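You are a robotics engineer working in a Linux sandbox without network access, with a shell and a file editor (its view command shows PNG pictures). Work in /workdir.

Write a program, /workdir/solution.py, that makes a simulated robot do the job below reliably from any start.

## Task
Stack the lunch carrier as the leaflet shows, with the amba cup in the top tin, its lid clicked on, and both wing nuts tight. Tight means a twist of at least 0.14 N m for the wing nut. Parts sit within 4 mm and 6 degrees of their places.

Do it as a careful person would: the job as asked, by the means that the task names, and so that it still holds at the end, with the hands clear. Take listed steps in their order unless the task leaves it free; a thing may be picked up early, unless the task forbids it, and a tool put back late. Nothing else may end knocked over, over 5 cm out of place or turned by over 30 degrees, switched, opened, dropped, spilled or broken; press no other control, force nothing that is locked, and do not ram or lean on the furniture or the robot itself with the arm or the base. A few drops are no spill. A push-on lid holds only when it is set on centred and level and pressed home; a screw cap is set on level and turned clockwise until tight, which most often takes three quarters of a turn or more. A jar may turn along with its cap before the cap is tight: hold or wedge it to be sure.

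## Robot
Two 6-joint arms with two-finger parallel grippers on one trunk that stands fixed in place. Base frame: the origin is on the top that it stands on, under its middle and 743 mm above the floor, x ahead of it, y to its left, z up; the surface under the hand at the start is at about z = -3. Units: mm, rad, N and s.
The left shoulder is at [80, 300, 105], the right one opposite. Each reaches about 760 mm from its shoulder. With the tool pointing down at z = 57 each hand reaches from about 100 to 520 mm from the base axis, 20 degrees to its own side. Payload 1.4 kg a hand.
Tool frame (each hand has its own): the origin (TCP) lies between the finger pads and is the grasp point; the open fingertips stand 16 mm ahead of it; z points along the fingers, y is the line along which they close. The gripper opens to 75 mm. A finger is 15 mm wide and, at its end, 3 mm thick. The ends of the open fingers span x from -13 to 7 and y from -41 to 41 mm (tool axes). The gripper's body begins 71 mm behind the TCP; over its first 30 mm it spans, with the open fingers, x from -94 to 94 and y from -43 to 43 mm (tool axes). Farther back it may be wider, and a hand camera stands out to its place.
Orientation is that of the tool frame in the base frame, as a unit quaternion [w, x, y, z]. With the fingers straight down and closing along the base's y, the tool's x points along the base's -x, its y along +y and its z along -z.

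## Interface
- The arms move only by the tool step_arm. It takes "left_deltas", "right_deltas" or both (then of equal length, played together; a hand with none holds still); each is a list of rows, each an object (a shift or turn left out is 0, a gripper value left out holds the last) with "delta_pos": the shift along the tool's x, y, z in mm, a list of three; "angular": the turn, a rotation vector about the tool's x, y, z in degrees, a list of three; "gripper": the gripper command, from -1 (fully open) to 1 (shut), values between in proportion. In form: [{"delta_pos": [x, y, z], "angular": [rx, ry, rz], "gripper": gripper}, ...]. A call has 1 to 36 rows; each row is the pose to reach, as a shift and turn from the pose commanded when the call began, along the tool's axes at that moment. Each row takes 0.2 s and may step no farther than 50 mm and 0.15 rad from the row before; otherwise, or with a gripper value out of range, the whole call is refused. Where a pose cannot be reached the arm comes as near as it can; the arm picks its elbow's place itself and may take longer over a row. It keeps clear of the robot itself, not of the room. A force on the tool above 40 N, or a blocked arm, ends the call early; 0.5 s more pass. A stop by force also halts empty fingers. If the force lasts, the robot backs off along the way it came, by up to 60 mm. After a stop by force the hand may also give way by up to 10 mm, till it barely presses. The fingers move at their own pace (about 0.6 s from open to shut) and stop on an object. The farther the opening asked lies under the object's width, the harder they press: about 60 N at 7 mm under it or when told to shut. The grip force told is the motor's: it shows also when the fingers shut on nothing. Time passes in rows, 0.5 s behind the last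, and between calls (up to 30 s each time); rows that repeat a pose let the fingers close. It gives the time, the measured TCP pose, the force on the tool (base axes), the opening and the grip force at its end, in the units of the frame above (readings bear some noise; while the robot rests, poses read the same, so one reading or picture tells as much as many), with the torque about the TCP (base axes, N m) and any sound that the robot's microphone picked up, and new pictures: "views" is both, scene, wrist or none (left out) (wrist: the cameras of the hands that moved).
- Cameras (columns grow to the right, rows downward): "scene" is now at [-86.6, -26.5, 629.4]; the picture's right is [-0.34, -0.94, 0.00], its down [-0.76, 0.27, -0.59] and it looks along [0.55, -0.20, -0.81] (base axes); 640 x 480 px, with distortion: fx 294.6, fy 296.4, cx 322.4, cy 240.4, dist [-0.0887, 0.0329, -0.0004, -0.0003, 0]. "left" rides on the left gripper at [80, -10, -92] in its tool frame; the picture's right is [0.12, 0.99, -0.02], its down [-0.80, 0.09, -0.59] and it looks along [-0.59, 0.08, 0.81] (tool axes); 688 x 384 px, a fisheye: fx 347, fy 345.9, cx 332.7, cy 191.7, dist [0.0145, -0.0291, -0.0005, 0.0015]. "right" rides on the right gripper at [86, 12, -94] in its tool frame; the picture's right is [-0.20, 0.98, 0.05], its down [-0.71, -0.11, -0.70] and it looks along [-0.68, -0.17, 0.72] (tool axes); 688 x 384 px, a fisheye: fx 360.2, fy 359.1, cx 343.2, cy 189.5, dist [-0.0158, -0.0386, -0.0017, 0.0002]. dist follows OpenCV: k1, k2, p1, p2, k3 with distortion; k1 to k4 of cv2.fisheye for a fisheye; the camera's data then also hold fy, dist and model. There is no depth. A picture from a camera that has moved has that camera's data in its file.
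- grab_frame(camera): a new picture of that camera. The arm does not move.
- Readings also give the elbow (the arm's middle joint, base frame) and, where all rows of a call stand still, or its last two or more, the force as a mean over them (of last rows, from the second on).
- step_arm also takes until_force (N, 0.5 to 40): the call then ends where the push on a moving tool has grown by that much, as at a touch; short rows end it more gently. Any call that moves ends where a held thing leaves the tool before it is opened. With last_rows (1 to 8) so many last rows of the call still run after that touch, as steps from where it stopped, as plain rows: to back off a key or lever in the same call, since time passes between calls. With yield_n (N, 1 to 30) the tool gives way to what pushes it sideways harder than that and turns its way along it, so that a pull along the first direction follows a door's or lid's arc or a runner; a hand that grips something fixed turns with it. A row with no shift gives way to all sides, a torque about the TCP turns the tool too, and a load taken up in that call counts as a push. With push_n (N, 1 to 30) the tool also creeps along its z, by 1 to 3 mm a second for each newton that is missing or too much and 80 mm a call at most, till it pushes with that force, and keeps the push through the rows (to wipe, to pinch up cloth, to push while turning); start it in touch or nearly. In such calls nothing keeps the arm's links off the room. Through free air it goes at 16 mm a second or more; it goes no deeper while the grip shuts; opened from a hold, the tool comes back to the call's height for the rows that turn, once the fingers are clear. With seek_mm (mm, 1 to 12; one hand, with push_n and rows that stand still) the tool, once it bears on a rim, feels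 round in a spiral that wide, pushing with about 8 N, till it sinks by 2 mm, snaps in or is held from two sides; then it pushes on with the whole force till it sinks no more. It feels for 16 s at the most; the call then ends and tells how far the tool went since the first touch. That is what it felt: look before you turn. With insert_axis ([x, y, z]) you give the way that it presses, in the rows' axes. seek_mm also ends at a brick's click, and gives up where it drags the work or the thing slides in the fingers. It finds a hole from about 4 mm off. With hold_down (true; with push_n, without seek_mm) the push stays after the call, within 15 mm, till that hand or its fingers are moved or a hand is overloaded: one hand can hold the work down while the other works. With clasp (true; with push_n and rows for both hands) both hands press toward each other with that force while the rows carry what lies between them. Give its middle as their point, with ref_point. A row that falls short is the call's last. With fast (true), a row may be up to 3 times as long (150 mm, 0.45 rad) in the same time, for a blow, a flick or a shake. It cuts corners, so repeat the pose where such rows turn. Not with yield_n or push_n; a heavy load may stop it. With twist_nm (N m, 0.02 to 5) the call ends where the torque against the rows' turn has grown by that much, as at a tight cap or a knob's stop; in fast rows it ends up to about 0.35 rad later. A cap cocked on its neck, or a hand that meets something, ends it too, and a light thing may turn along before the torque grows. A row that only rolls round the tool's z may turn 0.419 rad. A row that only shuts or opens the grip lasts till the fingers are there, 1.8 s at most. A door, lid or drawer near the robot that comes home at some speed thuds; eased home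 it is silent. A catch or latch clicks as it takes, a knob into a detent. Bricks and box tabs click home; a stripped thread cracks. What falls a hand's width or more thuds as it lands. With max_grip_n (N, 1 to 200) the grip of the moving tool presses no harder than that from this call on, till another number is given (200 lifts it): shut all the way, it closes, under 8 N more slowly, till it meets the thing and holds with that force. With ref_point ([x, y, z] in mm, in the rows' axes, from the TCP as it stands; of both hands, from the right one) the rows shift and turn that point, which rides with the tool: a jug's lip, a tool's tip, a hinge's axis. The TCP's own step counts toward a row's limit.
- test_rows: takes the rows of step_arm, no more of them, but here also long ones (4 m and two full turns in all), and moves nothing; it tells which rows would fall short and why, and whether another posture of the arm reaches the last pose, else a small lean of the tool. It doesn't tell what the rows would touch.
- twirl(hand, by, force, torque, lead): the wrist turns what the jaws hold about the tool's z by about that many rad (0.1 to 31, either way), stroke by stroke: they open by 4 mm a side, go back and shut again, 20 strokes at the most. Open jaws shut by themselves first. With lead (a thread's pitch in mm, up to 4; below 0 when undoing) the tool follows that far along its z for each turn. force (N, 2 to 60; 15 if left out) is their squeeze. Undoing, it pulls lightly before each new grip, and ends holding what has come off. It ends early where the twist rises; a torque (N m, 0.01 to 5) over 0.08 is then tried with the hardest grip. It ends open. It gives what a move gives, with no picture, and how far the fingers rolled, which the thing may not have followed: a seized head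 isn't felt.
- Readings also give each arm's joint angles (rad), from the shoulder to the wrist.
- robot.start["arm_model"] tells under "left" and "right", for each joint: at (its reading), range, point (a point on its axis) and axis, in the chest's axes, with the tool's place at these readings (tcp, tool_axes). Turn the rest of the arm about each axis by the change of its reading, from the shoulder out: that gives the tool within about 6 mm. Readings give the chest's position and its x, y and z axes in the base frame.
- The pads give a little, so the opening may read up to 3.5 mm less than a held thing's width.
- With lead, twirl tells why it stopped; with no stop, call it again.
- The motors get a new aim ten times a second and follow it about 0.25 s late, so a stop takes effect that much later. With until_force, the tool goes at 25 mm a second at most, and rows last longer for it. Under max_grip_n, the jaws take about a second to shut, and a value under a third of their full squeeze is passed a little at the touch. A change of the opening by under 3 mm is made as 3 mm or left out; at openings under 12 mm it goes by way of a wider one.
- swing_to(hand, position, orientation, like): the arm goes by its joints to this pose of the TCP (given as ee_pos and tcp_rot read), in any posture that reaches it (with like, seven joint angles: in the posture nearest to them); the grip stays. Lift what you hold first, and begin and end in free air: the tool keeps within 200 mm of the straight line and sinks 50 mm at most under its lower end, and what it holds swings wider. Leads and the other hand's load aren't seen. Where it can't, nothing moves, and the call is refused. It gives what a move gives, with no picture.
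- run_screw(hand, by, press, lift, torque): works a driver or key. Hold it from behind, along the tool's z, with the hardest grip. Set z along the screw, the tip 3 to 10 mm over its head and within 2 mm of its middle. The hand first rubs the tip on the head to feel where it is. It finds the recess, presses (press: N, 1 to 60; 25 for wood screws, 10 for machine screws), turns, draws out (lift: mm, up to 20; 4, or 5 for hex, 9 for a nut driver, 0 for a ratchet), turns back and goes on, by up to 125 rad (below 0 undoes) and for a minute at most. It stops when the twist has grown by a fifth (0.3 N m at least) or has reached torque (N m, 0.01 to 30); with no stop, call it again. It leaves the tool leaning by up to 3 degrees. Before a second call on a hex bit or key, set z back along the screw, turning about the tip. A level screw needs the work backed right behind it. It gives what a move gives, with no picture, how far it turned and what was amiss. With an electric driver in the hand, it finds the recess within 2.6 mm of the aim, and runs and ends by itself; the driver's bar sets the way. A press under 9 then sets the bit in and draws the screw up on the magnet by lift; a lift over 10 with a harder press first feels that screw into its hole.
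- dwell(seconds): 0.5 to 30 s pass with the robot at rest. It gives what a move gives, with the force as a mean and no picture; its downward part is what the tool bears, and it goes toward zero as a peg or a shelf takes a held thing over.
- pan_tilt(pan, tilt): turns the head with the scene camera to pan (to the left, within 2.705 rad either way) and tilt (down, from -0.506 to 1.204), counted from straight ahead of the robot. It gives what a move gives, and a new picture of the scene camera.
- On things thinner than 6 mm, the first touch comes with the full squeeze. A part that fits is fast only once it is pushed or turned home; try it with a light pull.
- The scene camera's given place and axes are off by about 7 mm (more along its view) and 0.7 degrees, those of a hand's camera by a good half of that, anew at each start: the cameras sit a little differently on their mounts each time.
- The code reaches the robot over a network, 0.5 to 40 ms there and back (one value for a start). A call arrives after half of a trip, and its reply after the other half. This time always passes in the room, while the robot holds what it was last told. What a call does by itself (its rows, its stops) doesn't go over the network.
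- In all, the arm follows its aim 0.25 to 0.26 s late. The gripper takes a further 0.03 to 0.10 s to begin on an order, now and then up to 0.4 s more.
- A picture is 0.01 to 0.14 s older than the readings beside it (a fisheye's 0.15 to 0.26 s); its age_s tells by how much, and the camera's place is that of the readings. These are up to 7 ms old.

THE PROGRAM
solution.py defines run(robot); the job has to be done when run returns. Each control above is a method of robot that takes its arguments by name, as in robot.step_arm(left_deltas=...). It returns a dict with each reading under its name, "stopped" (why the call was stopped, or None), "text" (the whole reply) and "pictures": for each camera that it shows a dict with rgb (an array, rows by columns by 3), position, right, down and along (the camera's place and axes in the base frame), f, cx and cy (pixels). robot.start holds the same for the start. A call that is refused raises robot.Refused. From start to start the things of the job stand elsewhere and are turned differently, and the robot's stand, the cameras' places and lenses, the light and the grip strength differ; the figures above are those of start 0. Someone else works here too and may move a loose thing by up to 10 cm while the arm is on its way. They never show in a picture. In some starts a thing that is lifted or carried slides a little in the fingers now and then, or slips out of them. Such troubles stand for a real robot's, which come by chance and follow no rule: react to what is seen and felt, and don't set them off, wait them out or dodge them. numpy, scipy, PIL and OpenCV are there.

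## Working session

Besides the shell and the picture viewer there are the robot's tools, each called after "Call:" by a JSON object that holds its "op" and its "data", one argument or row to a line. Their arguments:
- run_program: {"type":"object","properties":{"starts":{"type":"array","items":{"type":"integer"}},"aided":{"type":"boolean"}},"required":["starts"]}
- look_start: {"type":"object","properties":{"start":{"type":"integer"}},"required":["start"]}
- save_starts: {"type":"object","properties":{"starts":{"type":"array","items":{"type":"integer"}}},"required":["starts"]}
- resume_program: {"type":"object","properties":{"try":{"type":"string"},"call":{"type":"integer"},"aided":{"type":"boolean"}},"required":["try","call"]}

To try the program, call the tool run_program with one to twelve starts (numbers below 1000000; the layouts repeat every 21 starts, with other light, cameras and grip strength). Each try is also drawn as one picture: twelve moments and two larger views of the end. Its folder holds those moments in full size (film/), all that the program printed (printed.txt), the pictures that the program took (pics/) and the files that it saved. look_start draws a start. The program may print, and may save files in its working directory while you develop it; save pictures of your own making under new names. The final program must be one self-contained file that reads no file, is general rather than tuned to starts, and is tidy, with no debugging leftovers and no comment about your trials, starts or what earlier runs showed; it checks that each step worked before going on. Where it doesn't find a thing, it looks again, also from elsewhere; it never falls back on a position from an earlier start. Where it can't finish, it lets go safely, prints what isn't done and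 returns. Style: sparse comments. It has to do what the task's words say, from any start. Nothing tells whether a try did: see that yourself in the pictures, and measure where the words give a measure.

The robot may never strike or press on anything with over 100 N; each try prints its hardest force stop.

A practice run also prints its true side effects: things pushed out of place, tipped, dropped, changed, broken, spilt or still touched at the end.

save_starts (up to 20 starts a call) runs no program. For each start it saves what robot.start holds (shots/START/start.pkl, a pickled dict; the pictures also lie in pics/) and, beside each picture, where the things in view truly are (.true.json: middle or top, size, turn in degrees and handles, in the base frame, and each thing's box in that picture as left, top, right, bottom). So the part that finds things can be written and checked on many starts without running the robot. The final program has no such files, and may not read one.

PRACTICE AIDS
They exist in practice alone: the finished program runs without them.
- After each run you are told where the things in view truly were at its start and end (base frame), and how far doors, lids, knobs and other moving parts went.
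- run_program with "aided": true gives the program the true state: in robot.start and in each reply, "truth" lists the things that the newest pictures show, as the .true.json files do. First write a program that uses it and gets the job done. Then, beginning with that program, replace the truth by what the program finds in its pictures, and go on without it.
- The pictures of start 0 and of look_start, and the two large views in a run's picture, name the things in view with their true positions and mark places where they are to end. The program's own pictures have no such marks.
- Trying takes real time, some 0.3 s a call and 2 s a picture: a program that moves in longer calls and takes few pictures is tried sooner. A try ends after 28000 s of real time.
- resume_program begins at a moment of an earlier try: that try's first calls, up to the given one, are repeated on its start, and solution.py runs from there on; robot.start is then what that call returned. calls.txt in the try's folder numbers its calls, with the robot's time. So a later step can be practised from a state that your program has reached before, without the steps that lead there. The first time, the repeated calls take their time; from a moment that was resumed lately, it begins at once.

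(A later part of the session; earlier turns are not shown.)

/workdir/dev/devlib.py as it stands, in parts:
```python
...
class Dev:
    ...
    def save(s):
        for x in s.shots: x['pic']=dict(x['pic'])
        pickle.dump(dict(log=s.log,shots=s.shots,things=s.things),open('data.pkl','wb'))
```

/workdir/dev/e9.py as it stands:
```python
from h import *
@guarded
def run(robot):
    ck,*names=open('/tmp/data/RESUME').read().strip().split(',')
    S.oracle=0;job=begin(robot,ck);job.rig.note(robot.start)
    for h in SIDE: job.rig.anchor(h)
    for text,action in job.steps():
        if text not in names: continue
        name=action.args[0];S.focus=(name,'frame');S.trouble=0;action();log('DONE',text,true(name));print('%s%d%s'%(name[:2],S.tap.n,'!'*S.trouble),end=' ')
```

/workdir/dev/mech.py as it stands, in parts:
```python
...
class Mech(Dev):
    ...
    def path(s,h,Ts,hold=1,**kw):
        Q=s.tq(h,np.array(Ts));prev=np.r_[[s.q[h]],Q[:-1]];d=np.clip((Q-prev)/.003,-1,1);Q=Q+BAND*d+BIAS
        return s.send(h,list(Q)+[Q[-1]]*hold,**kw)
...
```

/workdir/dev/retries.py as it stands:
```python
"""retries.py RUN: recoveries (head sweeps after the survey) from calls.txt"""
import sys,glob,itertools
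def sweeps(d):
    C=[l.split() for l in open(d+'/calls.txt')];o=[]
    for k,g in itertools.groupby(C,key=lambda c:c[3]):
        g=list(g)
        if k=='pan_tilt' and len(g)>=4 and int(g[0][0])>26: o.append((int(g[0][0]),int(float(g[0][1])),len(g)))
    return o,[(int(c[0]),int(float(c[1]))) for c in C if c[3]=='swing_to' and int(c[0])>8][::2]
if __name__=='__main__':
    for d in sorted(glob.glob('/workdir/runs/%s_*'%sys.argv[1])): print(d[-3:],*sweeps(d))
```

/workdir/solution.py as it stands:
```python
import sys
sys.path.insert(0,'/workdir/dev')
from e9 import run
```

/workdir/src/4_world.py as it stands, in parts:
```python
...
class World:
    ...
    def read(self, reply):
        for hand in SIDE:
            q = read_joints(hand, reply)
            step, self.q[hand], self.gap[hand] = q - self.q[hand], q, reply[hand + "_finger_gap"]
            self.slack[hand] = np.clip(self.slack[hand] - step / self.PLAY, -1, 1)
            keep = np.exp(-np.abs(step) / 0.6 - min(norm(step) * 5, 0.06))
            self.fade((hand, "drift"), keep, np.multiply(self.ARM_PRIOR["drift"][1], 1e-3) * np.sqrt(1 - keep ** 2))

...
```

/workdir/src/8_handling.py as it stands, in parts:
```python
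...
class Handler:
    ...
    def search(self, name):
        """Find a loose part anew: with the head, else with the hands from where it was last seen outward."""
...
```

```bash
cd /workdir/dev; cat > before.py <<'EOF'
"""before.py RUN A B: pictures before and after recoveries A..B -> m1.png"""
import sys,glob,os
from PIL import Image,ImageDraw
from retries import sweeps
def pictures(d):
    fs=sorted(glob.glob(d+'/pics/*.png')+glob.glob('/tmp/data/pics/'+os.path.basename(d)+'/*.png'),key=lambda f:int(os.path.basename(f).split('_')[0]))[3:]
    C=[(int(c[0]),float(c[1])) for c in map(str.split,open(d+'/calls.txt')) if c[3] in('pan_tilt','grab_frame')]
    assert len(C)==len(fs),(len(C),len(fs))
    return [(*c,f) for c,f in zip(C,fs)]
def montage(rows,w=280,h=156,out='/workdir/m1.png'):
    M=Image.new('RGB',(w*max(map(len,rows)),h*len(rows)))
    for j,r in enumerate(rows):
        for i,(n,t,f) in enumerate(r):
            im=Image.open(f).convert('RGB').resize((w,h));ImageDraw.Draw(im).text((3,3),'%s #%d %ds %s'%(f.split('start')[1].split('/')[0],n,t,f.split('_')[-1][0]),fill=(0,255,255));M.paste(im,(w*i,h*j))
    M.save(out)
if __name__=='__main__':
    rows=[]
    for d in sorted(glob.glob('/workdir/runs/%s_*'%sys.argv[1])):
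        P=pictures(d)
        for n,t,k in sweeps(d)[0]: rows.append([p for p in P if p[0]<n][-4:]+[p for p in P if p[0]>n and 'scene' not in p[2]][:1])
    montage(rows[int(sys.argv[2]):int(sys.argv[3])],out='/workdir/'+(sys.argv[4:] or ['m1.png'])[0])
EOF
python3 before.py 044 0 8 m1.png; python3 before.py 044 8 16 m2.png
```

```text
(no output)
```

View /workdir/m1.png

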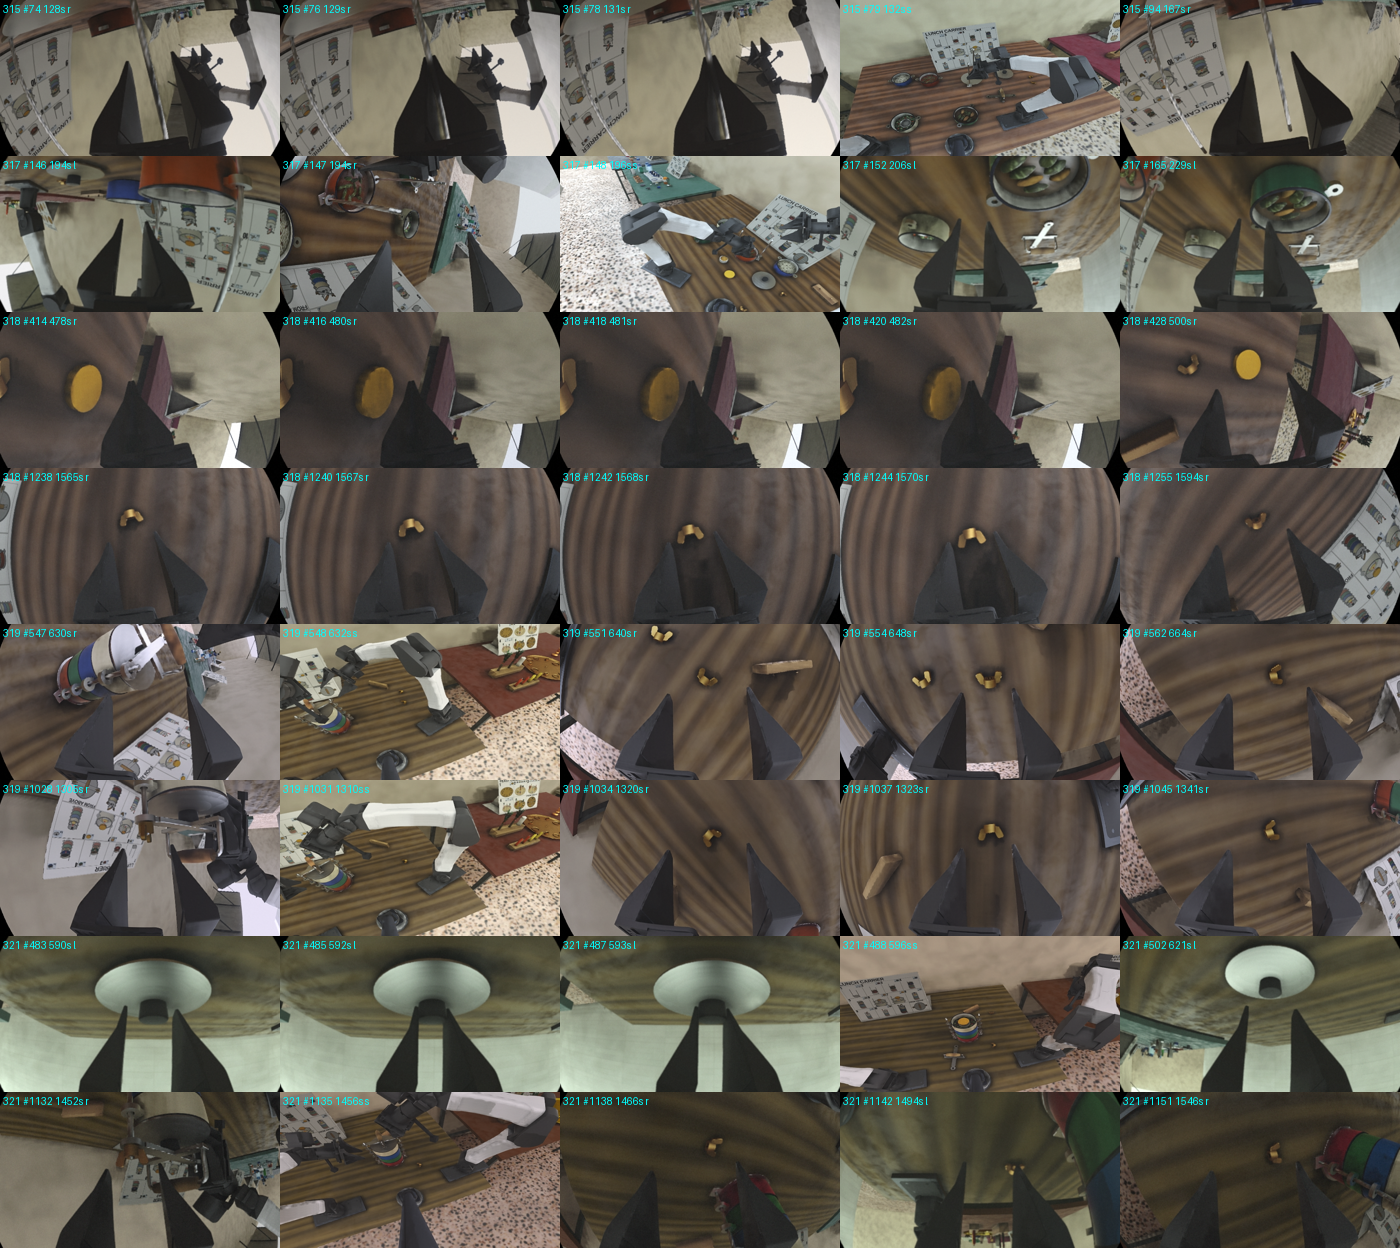

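View /workdir/m2.png

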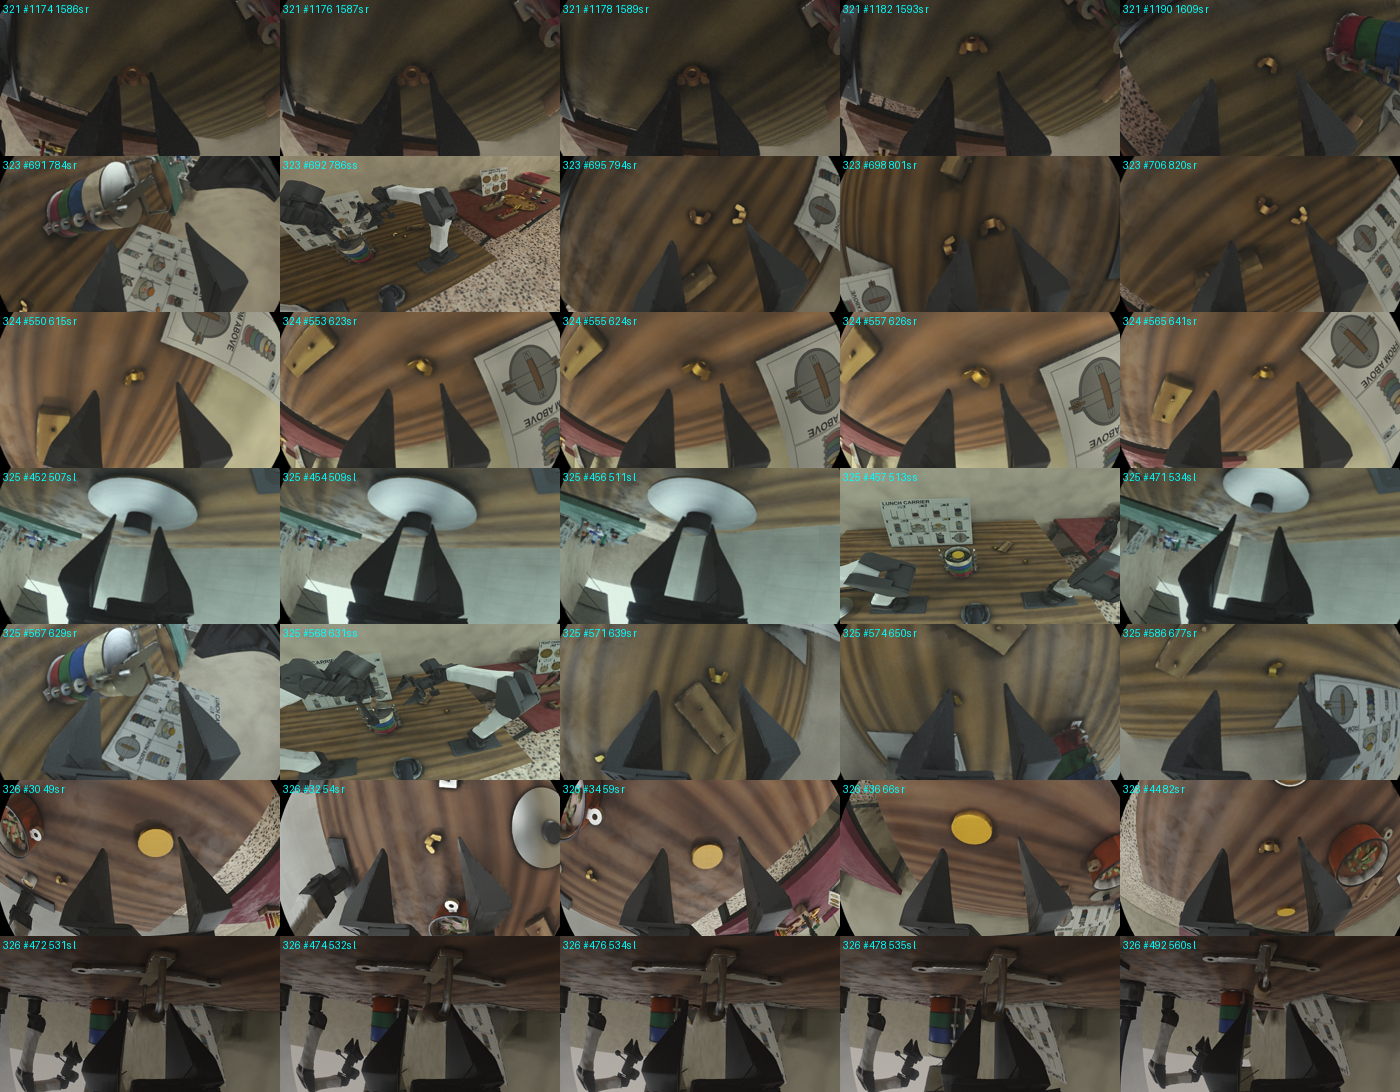

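```bash
cd /workdir/src; cat 1_kin.py; sed -n 30,200p 2_vision.py; cat 5_plan.py
```

```text
# Geometry and kinematics

SIDE = {"left": 1.0, "right": -1.0}
OTHER = {"left": "right", "right": "left"}
DOWN = np.diag([-1.0, 1.0, -1.0])
UP = np.array([0.0, 0.0, 1.0])
SHOULDER_Z, SHOULDER_OUT, UPPER_ARM, WRIST_DROP = 105.1, 20.0, 264.0, 74.0
FOREARM = np.array([245.0, 0.0, 60.0])
WRIST_IN_TOOL = np.array([-44.0, 0.0, -166.3])
JOINT_LOW = np.array([-2.58, -1.536, -1.536, -3.107, -1.536, -2.059])
JOINT_HIGH = np.array([2.58, 2.059, 1.483, -0.035, 1.536, 2.059])
LINK_MASSES = ((1.4, (0, 0, 130)), (1.0, (120, 0, 55)), (0.47, (20, 0, -55)), (0.4, (0, 0, -35)), (0.7, (-35, 0, -90)))


def norm(v):
    return np.sqrt((np.asarray(v) ** 2).sum(-1))


def wrap(angle, period=2 * np.pi):
    return (angle + period / 2) % period - period / 2


def bearing(v):
    return np.arctan2(v[..., 1], v[..., 0])


def rot(axis, angle):
    angle = np.asarray(angle, float)
    i, j = (axis + 1) % 3, (axis + 2) % 3
    m = np.zeros(angle.shape + (3, 3))
    m[..., axis, axis] = 1
    m[..., i, i] = m[..., j, j] = np.cos(angle)
    m[..., j, i] = np.sin(angle)
    m[..., i, j] = -m[..., j, i]
    return m


def turn(vector):
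    return Rotation.from_rotvec(vector.reshape(-1, 3)).as_matrix().reshape(*vector.shape, 3)


def turn_vector(r):
    return Rotation.from_matrix(r).as_rotvec()


def pose(p=(0, 0, 0), r=np.eye(3)):
    p, r = np.asarray(p, float), np.asarray(r, float)
    t = np.zeros(np.broadcast_shapes(p.shape[:-1], r.shape[:-2]) + (4, 4))
    t[..., :3, :3], t[..., :3, 3], t[..., 3, 3] = r, p, 1
    return t


def raised(height):
    return pose(np.multiply.outer(height, UP))


def spun(angle):
    return pose(r=rot(2, angle))


def inv(t):
    r = np.swapaxes(t[..., :3, :3], -1, -2)
    return pose(-(r @ t[..., :3, 3:])[..., 0], r)


def apply(t, points):
    shift = t[:3, 3] if t.ndim == 2 else t[..., None, :3, 3]
    return np.asarray(points) @ np.swapaxes(t[..., :3, :3], -1, -2) + shift


def shifted(t, step):
    """The pose moved, and turned about its own origin, along the outer axes."""
    return pose(t[..., :3, 3] + step[..., :3], turn(step[..., 3:]) @ t[..., :3, :3])


def step_between(a, b):
    spin = turn_vector(b[..., :3, :3] @ np.swapaxes(a[..., :3, :3], -1, -2))
    return np.concatenate([b[..., :3, 3] - a[..., :3, 3], spin], -1)


def straight(a, b, mm, rad):
    step = step_between(a, b)
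    count = int(max(norm(step[:3]) / mm, norm(step[3:]) / rad)) + 1
    return shifted(a, np.outer(np.arange(1, count + 1) / count, step))


def aim(heading, lean, roll=0.0):
    """Tool axes with the fingers leaning from straight down toward the heading."""
    return rot(2, heading) @ rot(1, -np.asarray(lean)) @ DOWN @ rot(2, roll)


def arm_base(hand):
    return np.array([60.0, 300.0 * SIDE[hand], SHOULDER_Z])


def nearer_hand(point):
    return "left" if point[1] > 0 else "right"


def links(hand, q):
    """Poses of the upper arm, forearm, wrist, hand and tool."""
    r = rot(2, q[..., 0])
    p = arm_base(hand) + SHOULDER_OUT * r[..., 0]
    out = []
    for axis, k, reach in ((1, 1, UP * UPPER_ARM), (1, 2, FOREARM), (1, 3, -UP * WRIST_DROP), (0, 4, UP * 0)):
        r = r @ rot(axis, q[..., k])
        out.append(pose(p, r))
        p = p + r @ reach
    r = r @ rot(2, q[..., 5]) @ DOWN
    return out + [pose(p - r @ WRIST_IN_TOOL, r)]


def fk(hand, q):
    return links(hand, q)[-1]


def ik(hand, tool):
    """Joint angles for tool poses; NaN where they are out of reach."""
    r = tool[..., :3, :3]
    w = tool[..., :3, 3] + r @ WRIST_IN_TOOL - arm_base(hand)
    yaw = bearing(w)
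    m = rot(2, -yaw) @ r @ DOWN
    pitch = wrap(np.arctan2(m[..., 0, 2], m[..., 2, 2]) + 0.8) - 0.8
    x = norm(w[..., :2]) - SHOULDER_OUT + WRIST_DROP * np.sin(pitch)
    z = w[..., 2] + WRIST_DROP * np.cos(pitch)
    fore = norm(FOREARM)
    with np.errstate(invalid="ignore"):
        bend = np.arccos((x ** 2 + z ** 2 - UPPER_ARM ** 2 - fore ** 2) / (2 * UPPER_ARM * fore))
    shoulder = np.arctan2(x, z) - np.arctan2(fore * np.sin(bend), UPPER_ARM + fore * np.cos(bend))
    elbow = bend - np.arctan2(FOREARM[0], FOREARM[2])
    return np.stack([yaw, shoulder, elbow, pitch - shoulder - elbow,
                     -np.arcsin(np.clip(m[..., 1, 2], -1, 1)), bearing(m[..., 1, 1::-1])], -1)


def joint_room(q):
    """Distance to the nearest joint stop, singular posture or fold of the wrist, in rad."""
    room = np.minimum(q - JOINT_LOW, JOINT_HIGH - q).min(-1)
    fore = q[..., 1] + q[..., 2]
    out = (SHOULDER_OUT + UPPER_ARM * np.sin(q[..., 1]) + FOREARM[0] * np.cos(fore) + FOREARM[2] * np.sin(fore)
           - WRIST_DROP * np.sin(fore + q[..., 3]))
    sideways = np.abs(q[..., 4])
    limits = [room, (q[..., 2] + 1.1) / 2, (out - 90) / 200, 1.4 - sideways, np.maximum(-0.24 - q[..., 3], 1.05 - sideways)]
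    return np.nan_to_num(np.min(limits, 0), nan=-1.0)


def joint_lines(hand, frames):
    """Directions of the six joint axes and a point on each."""
    pitch, wrist = frames[0][..., :3, 1], frames[3]
    axes = [np.broadcast_to(UP, pitch.shape), pitch, pitch, pitch, wrist[..., :3, 0], wrist[..., :3, 2]]
    points = [np.broadcast_to(arm_base(hand), pitch.shape)] + [frames[i][..., :3, 3] for i in (0, 1, 2, 3, 3)]
    return np.stack(axes, -2), np.stack(points, -2)


def jacobian(hand, q, point):
    axes, points = joint_lines(hand, links(hand, q))
    return np.hstack([np.cross(axes, point - points), axes]).T


def gravity(hand, q, load):
    """Joint torques from the arm's own weight, and from a load (mass, place in the tool), in N m."""
    frames = links(hand, q)
    axes, points = joint_lines(hand, frames)

    def torque(link, mass, place):
        centre = frames[link][..., :3, :3] @ np.asarray(place, float) + frames[link][..., :3, 3]
        about = (np.cross(centre[..., None, :] - points, -9.81e-3 * mass * UP) * axes).sum(-1)
        return about * (np.arange(6) <= link + 1)

    return sum(torque(i, *link) for i, link in enumerate(LINK_MASSES)), torque(4, *load)


def read_joints(hand, reply):
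    a, s = reply[hand + "_joint angles"], SIDE[hand]
    q = np.array([-s * a[0], a[1], a[3] - np.pi / 2, a[4] - np.pi / 2, s * (a[5] - np.pi / 2), s * a[6]])
    tip = fk(hand, q)[:3, 3]
    jac = jacobian(hand, q, tip)[:3]
    return q + jac.T @ np.linalg.solve(jac @ jac.T + 1e4 * np.eye(3), reply[hand + "_ee_pos"] - tip)

        return flat * self.focal + self.centre

    def ray(self, pixel):
        flat = (pixel - self.centre) / self.focal
        for _ in range(12):
            r = norm(flat)[..., None] + 1e-9
            angle = r if self.fisheye else np.arctan(r)
            ray = np.concatenate([flat * np.sin(angle) / r, np.cos(angle)], -1)
            flat = flat + (pixel - self.pixel(ray)) / self.focal
        return ray

    def shows(self, p, border=0):
        pixel = self.pixel(p)
        return (p[..., 2] > 0.53 * norm(p)) & ((pixel > border) & (pixel < self.size - border)).all(-1)


def camera_pose(picture):
    u, _, v = np.linalg.svd(np.stack([picture["right"], picture["down"], picture["along"]], 1))
    return pose(picture["position"], u @ v)


class Detector:
    """A small U-Net that marks the parts' key points and outlines."""
    DOWNWARD, UPWARD = (1, 2, 2, 2, 1), (1, 1, 2)

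    def __init__(self):
        data, self.layers = lzma.decompress(base64.b85decode("".join(WEIGHTS.split()))), []
        while data:
            rows, columns = map(int, np.frombuffer(data, "<u2", 2))
            step, bias = np.frombuffer(data, "<f2", 2 * columns, 4).astype(np.float32).reshape(2, -1)
            codes = np.frombuffer(data, np.int8, rows * columns, 4 + 4 * columns).reshape(rows, columns)
            self.layers.append((codes * step, bias))
            data = data[4 + (4 + rows) * columns:]

    @staticmethod
    def dense(x, layer):
        return (x.reshape(-1, x.shape[-1]) @ layer[0] + layer[1]).reshape(*x.shape[:-1], -1)

    @staticmethod
    def residual(x, layer):
        h, w, c = x.shape
        flat = np.pad(x, ((1, 2), (1, 1), (0, 0))).reshape(-1, c)
        out = sum(flat[k // 3 * (w + 2) + k % 3:][:h * (w + 2)] @ layer[0][k * c:k * c + c] for k in range(9))
        return np.maximum(x + out.reshape(h, w + 2, c)[:, :w] + layer[1], 0)

    def features(self, rgb):
        x = 2 * np.sqrt(np.pad(rgb, ((0, -rgb.shape[0] % 32), (0, -rgb.shape[1] % 32), (0, 0)))
                        / np.float32(rgb.mean() + 5)) - 2
        x = np.lib.stride_tricks.sliding_window_view(np.pad(x, ((1, 1), (1, 1), (0, 0)), "edge"), (4, 4, 3))
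        x = x[::2, ::2].reshape(len(x) // 2 + 1, -1, 48)
        layers, skips = iter(self.layers), []
        for level, depth in enumerate(self.DOWNWARD):
            if level:
                h, w, c = x.shape
                x = x.reshape(h // 2, 2, w // 2, -1).swapaxes(1, 2).reshape(h // 2, w // 2, -1)
            x = np.maximum(self.dense(x, next(layers)), 0)
            for _ in range(depth):
                x = self.residual(x, next(layers))
            skips.append(x)
        for skip, depth in zip(skips[-2::-1], self.UPWARD):
            x = self.dense(x, next(layers)).reshape(*x.shape[:2], 2, -1).swapaxes(1, 2).reshape(skip.shape)
            x = np.maximum(x + skip, 0)
            for _ in range(depth):
                x = self.residual(x, next(layers))
        return np.maximum(self.dense(x, next(layers)), 0)

    def __call__(self, rgb, upside_down):
        """Rows of class, column, row, score and spread in pixels."""
        features = self.features(rgb[::-1, ::-1] if upside_down else rgb)
        heat = 1 / (1 + np.exp(-np.clip(self.dense(features, self.layers[-2]), -20, 20)))
        row, column, kind = np.nonzero(heat > 0.15)
        if not len(row):
            return np.zeros((0, 5))
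        vote = self.dense(features[row, column], self.layers[-1]).reshape(len(row), -1, 3)[np.arange(len(row)), kind]
        pixel = np.c_[column, row] * 4 + 1.5 + 3 * vote[:, :2]
        if upside_down:
            pixel = np.array(rgb.shape[1::-1]) - 1 - pixel
        score, spread = heat[row, column, kind], np.exp(vote[:, 2])
        votes = np.c_[kind, pixel, score, spread]
        on_curve = kind >= len(POINT_CLASSES)
        found = [*votes[on_curve & (score > 0.5) & (norm(vote[:, :2]) < 0.6)]]
        free, family = ~on_curve, np.maximum(kind, len(TINS) - 1)
        peaks = np.nonzero(free & (score > 0.25) & (score == maximum_filter(heat, (3, 3, 1))[row, column, kind]))[0]
        for i in peaks[np.argsort(-score[peaks])]:
            if free[i]:
                near = free & (family == family[i]) & (norm(pixel - pixel[i]) < 2.5 + 1.5 * spread[i])
                centre = np.average(pixel[near], 0, (score[near] / spread[near]) ** 2)
                found.append([kind[i], *centre, score[i], spread[i]])
                free &= ~near
        return np.reshape(found, (-1, 5))

# Room to move

OPEN = 75.0
MUST_STAY_LEVEL = TINS + ("cup", "frame")


class Trouble(Exception):
    """A step that did not go as planned."""


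class Lost(Trouble):
    """A part that is not where it was thought to be."""


class NoWay(Trouble):
    """A move that was not begun, as there is no room for it."""


class Barred(NoWay):
    """A grip at which the arm would meet the robot."""


def balls(a, b, count, radius):
    return np.c_[np.linspace(a, b, count), np.full(count, radius)]


FINGER = np.vstack([balls((7 - r, r, z), (max(z - 21, -85) + r, r, z), count, r) for z, r, count in (
    (14.5, 1.5, 3), (9, 2, 3), (2, 2.7, 3), (-8, 3.7, 4), (-20, 5, 4), (-33, 7.3, 4), (-47, 10, 4), (-60, 12, 4))])
PALM = np.vstack([balls((-80, y, -80), (-4, y, -80), 5, 12) for y in (-31, 0, 31)] + [
    balls((-84, 0, -100), (-44, 0, -100), 2, 16), balls((-44, 0, -110), (-44, 0, -185), 4, 34)])
LIMBS = (balls((0, 0, 70), (0, 0, 264), 5, 48), balls((10, 0, 45), (245, 0, 60), 6, 46),
         balls((28, 0, -30), (60, 0, -74), 2, 36))
TRUNK = np.vstack([balls((-62, 0, 20), (-90, 0, 620), 12, 70), balls((0, 0, 105), (0, 0, 155), 2, (50, 63))]
                  + [balls((60, y, 10), (60, y, 105), 2, 70) for y in (300, -300)]
                  + [balls((x, y - 75, -5), (x, y + 75, -5), 5, 46) for x in (45, 75) for y in (300, -300)])


class Space:
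    WIDEST_BOARD = 445

    def __init__(self, world):
        self.world, self.board, self.rng = world, None, np.random.default_rng(0)
        self.sides, self.bench = (-640.0, 640.0), (-330.0, 330.0)

    def widen(self):
        """The table is sure to reach as far as the arms' feet and the tins; other work may stand beyond the parts."""
        across = {name: self.world.pose(name)[1, 3] for name in self.world.parent}
        sides = [*self.sides, *(y + np.sign(y) * 110 for y in across.values())]
        bench = [*self.bench, *(across.get(name, 0) for name in TINS)]
        self.sides, self.bench = (min(sides), max(sides)), (min(bench), max(bench))

    def hand_balls(self, hand, gap):
        mount = self.world.mount[hand]
        camera = apply(mount, (0, 0, -13))
        fingers = [(FINGER + (0, gap / 2, 0, 0)) * (1, s, 1, 1) for s in (1, -1)]
        out = np.vstack([*fingers, PALM, balls((-10, 0, -120), camera, 6, 9), [*camera, 21]])
        out[:, 3] += 0.03 * norm(out[:, :3] - 16 * UP)
        return out

    def arm_balls(self, hand, q, gap=None):
        frames = self.world.stand(hand) @ links(hand, q + self.world.joint_error(hand, q))
        groups = [*zip(frames, LIMBS), (frames[-1], self.hand_balls(hand, self.world.gap[hand] if gap is None else gap))]
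        return (np.concatenate([apply(frame, group[:, :3]) for frame, group in groups], -2),
                np.concatenate([group[:, 3] for _, group in groups]), frames[-1])

    def distance(self, points, skip=(), moved=None, table=True):
        """From points to the nearest part or piece of furniture; moved gives other poses for parts."""
        world, flat = self.world, points.reshape(-1, 3)
        x, y, z = flat.T
        beyond = np.maximum(np.min([y - self.sides[0], self.sides[1] - y], 0), z - 300)
        far = np.minimum(np.min([z - world.table + (4 if table else 100), 790 - x, beyond], 0), 100)
        for name in world.parent.keys() - set(skip):
            local = apply(inv(moved[name] if moved and name in moved else world.pose(name)), flat) / world.scale
            shell = PARTS[name].shell
            near = np.nonzero(((local > shell.min(0) - 90) & (local < shell.max(0) + 90)).all(-1))[0]
            far[near] = np.minimum(far[near], PARTS[name].distance(local[near]) * world.scale)
        if self.board:
            place, half, wall = self.board
            x, y, z = apply(inv(place), flat).T
            far = np.min([far, wall - y, np.max([np.abs(x) - half, (0.59 * z - y) / 1.16 - 8, z - 290], 0)], 0)
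        return far.reshape(points.shape[:-1])

    def clearance(self, hand, q, gap=None, skip=(), moved=None, cargo=True, other=None, table=True):
        """The least gap round the arm and its load, for each posture; other: where the other arm will be."""
        world, name = self.world, self.world.held(hand)
        points, radii, tool = self.arm_balls(hand, q, gap)
        if name and cargo:
            shell = apply(tool @ world.relative(name, hand), PARTS[name].shell * world.scale)
            points, radii = np.concatenate([points, shell], -2), np.r_[radii, np.ones(shell.shape[-2])]
        far = self.distance(points, (*skip, name), moved, table)
        partner = OTHER[hand]
        beside, size, _ = self.arm_balls(partner, np.reshape(world.q[partner] if other is None else other, (-1, 6)))
        big = size > 9
        robot = np.vstack([np.c_[beside[:, big].reshape(-1, 3), np.tile(size[big] + 32, len(beside))], TRUNK])
        squares = (points ** 2).sum(-1)[..., None] + (robot[:, :3] ** 2).sum(-1) - 2 * points @ robot[:, :3].T
        body = (np.sqrt(np.abs(squares)) - robot[:, 3]).min(-1)
        body[..., :3] = 100
        return (np.minimum(far, body) - radii).min(-1)

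    def fits(self, hand, tools, room=0.12, **options):
        """Clearance at each tool pose; very low where the joints have no room."""
        q = self.world.joints(hand, tools)
        ok = joint_room(q) > room
        out = np.full(ok.shape, -1e3)
        if ok.any():
            out[ok] = np.concatenate([self.clearance(hand, part, **options)
                                      for part in np.array_split(q[ok], ok.sum() // 200 + 1)])
        return out

    def find_board(self):
        """Fit the leaflet's foot line and the wall behind it; its ends may be hidden, but no part lies under it."""
        points = self.world.board_points[:, :2]
        if len(points) < 20:
            return
        a, b = points[self.rng.integers(len(points), size=(2, 300))]
        across = (b - a)[:, ::-1] * (1, -1) / (norm(b - a)[:, None] + 1e-9)
        inside = (np.abs(((points - a[:, None]) * across[:, None]).sum(-1)) < 12) & (norm(b - a) > 40)[:, None]
        points = points[inside[inside.sum(-1).argmax()]]
        if len(points) < 20:
            return
        middle = points.mean(0)
        back = np.linalg.svd(points - middle, full_matrices=False)[2][1]
        place = pose((*middle, self.world.table), rot(2, bearing(back * np.sign(back @ middle)) - np.pi / 2))
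        low, high = np.percentile((points - middle) @ place[:2, 0], (0.5, 99.5))
        x, y, _ = apply(inv(place), np.reshape([self.world.pose(name)[:3, 3] for name in self.world.parent], (-1, 3))).T
        self.board, ends = None, []
        for end, s in ((low, -1), (high, 1)):
            sight = np.linspace(apply(place, (end + 20 * s, 0, 5)), self.world.head[:3, 3], 60)
            hidden = high - low < 370 or self.distance(sight[sight[:, 0] < 770], table=False).min() < 8
            most = 10 + hidden * max(self.WIDEST_BOARD - (high - low), 0)
            ends.append(end + s * np.clip(np.min(s * (x - end) - 42, where=(y > -25) & (s * x > 0), initial=most), 5, most))
        low, high = ends
        self.board = place @ pose(((low + high) / 2, 0, 0)), (high - low) / 2, np.max(y + 70, initial=110)

    def route(self, hand, goal, gap=None, margin=34):
        """The legs of a way to the goal, as postures: trees grow from both ends until they meet."""
        world, name, rng = self.world, self.world.held(hand), self.rng
        ends = np.array([world.q[hand], goal])
        if joint_room(goal) < 0:
            raise NoWay("out of reach")
        gap = max(world.gap[hand], gap or 0)
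        least, tools = self.clearance(hand, ends, gap) - 2, world.tool(hand, ends)
        level = name in MUST_STAY_LEVEL
        room = min(0.06, joint_room(ends).min() - 0.01)

        def free(q):
            gone = norm(apply(fk(hand, q)[:, None] - fk(hand, ends), PALM[::4, :3] * (1, 3, 1) + 80 * UP)).max(-1)
            need = np.minimum(margin, (least + gone * max(margin, 22) / 200).min(-1))
            ok = joint_room(q) > room
            if ok.any():
                ok[ok] = self.clearance(hand, q[ok], gap) >= need[ok]
            return ok

        def line(a, b):
            q = np.linspace(a, b, int(np.abs(a - b).max() / 0.03) + 3)
            if not level:
                return q
            path = fk(hand, q)
            up = path[:, 2, :3]
            return ik(hand, path @ pose(r=turn(np.cross(np.linspace(up[0], up[-1], len(q)), up))))

        def grow(tree, target):
            branch = min(tree, key=lambda path: norm((path[-1] - target) * (2, 2, 2, 1, 1, 0.6)) * rng.uniform(1, 3))
            postures = line(branch[-1], target)
            ok = free(postures)
            if ok.all() or ok.argmin() > 2:
                tree.append(branch + [target if ok.all() else postures[ok.argmin() * 3 // 4]])
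            return ok.all()

        def targets():
            yield ends[0]
            for lift in (25, 50, 100, 180):
                yield from world.joints(hand, raised(lift) @ tools[::-1])
            for reach in (0.4, 0.7, 1, 1, 1.5, 1.5):
                size = reach * rng.random((500, 1))
                step = size * rng.normal(size=(500, 6)) * spread(130, (0, 0, 1) if level else (0.5, 0.5, 1))
                step[:, 2] += 100 * size[:, 0]
                swing = pose(arm_base(hand)) @ spun(size[:, 0] * rng.normal(size=500)) @ pose(-arm_base(hand))
                tries = world.joints(hand, swing @ shifted(tools[rng.integers(2, size=500)], step))
                yield from tries[free(tries)][:50]

        trees = [[ends[0]]], [[ends[1]]]
        for count, target in enumerate(targets()):
            if joint_room(target) > room:
                grow(trees[count % 2], target)
                if grow(trees[1 - count % 2], trees[count % 2][-1][-1]):
                    break
        else:
            if margin > 10:
                return self.route(hand, goal, gap, max(margin - 12, 10))
            raise NoWay("no free way for the %s arm" % hand)
        corners = trees[0][-1] + trees[1][-1][::-1]
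        path, legs = np.vstack([line(a, b) for a, b in zip(corners, corners[1:])]), []
        while len(path) > 1:
            far = next((i for i in range(len(path) - 1, 4, -4) if free(line(path[0], path[i])).all()), 0)
            legs.append(line(path[0], path[far]) if far else path[:5])
            path = path[far or 4:]
        return legs

    def sight(self, hand, point, ways, distance, other):
        """How wide the free cone is, in rad, along each way from the point toward this hand's camera."""
        world, partner = self.world, OTHER[hand]
        screens, size, tool = self.arm_balls(partner, world.q[partner] if other is None else other[0])
        load = {name: tool @ world.relative(name, partner) for name in [world.held(partner)] if name}
        along = np.geomspace(10, distance, 20)[:, None]
        rays = point + along[..., None] * ways
        beside = (cdist(rays.reshape(-1, 3), screens) - size).min(-1).reshape(rays.shape[:2])
        return (np.minimum(self.distance(rays, ("frame", "cup", "lid", *SMALL), load), beside) / along).min(0)

    def viewpoints(self, hand, point, distance, elevation, sights=(), other=None):
        """Tool poses, best first, from which the hand's camera sees the point, if possible across these lines of sight."""
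        world, rng = self.world, self.rng
        low, high = np.array([(-4, -4, 0, 1, -0.36, -1), (4, 4, 1.5, 3, -0.1, 1)])

        def judge(views):
            heading, roll, slope, far, pitch, aside = views.T
            axes = aim(heading, np.pi / 2 - slope, roll)
            aside = aside * np.where(pitch < -0.3, 0.35, 0.13)  # clear of the camera's own fingers
            eyes = pose(point - distance * axes[..., 2] * far[:, None], axes @ rot(0, pitch) @ rot(1, aside))
            tools = eyes @ inv(world.camera(hand)) @ world.pose(hand)
            clear = self.fits(hand, tools, gap=OPEN, other=other)
            cost = (3 * far + 14 * np.abs(slope - np.clip(slope, *elevation)) + 8 * ((pitch + 0.15) ** 2 + aside ** 2)
                    + np.maximum(26 - clear, 0) / 2 + 0.3 * np.nan_to_num(norm(world.joints(hand, tools) - world.q[hand])))
            cost += sum(6 * (axes[..., 2] @ sight / norm(sight)) ** 4 for sight in sights)
            cone = np.full(len(views), -1.0)
            cone[clear > -50] = self.sight(hand, point, -axes[clear > -50, :, 2], distance, other)
            return cost + np.interp(cone, (-0.05, 0.15), (10, 0)), tools, clear

        views = rng.uniform(low, high, (30000, 6))
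        views = views[np.argsort(judge(views)[0])[:60]]
        for size in np.geomspace(0.12, 0.02, 8):
            tries = (views + size * (high - low).clip(0, 3) * rng.normal(size=(8, *views.shape))).clip(low, high)
            tries[0] = views
            views = tries[judge(tries.reshape(-1, 6))[0].reshape(8, -1).argmin(0), np.arange(len(views))]
        cost, tools, clear = judge(views)
        while (clear > 20).any():
            best = tools[np.where(clear > 20, cost, np.inf).argmin()]
            clear[norm(world.joints(hand, tools) - world.joints(hand, best)) < 0.5] = 0
            yield best
```

```bash
cd /workdir; python3 - <<'EOF'
import ast,re,collections
s=open('solution.py').read();code=s.split("# The detector's layers")[0]
t=ast.parse(s);words=collections.Counter(re.findall(r'[A-Za-z_]\w*',code))
names=set()
for n in ast.walk(t):
    if isinstance(n,(ast.FunctionDef,ast.ClassDef)): names.add(n.name)
    elif isinstance(n,ast.Name) and isinstance(n.ctx,ast.Store): names.add(n.id)
    elif isinstance(n,ast.Attribute) and isinstance(n.ctx,ast.Store): names.add(n.attr)
    elif isinstance(n,ast.alias): names.add(n.asname or n.name)
print('unused',[n for n in names if words[n]<2]);print(max(map(len,code.split('\n'))),len(code.split('\n')))
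print([l for l in code.split('\n') if re.search(r'open\(|truth|pickle|np\.load|print\(|sleep',l)])
EOF
cmp solution.py dev/sol.py
```

```text
unused ['WEIGHTS', 'run', '__call__']
129 2174
['        print("The carrier is stacked and both wing nuts are tight.")', '        print("Stopped: %s. Not done: %s." % (trouble, ", ".join(steps)))']
```

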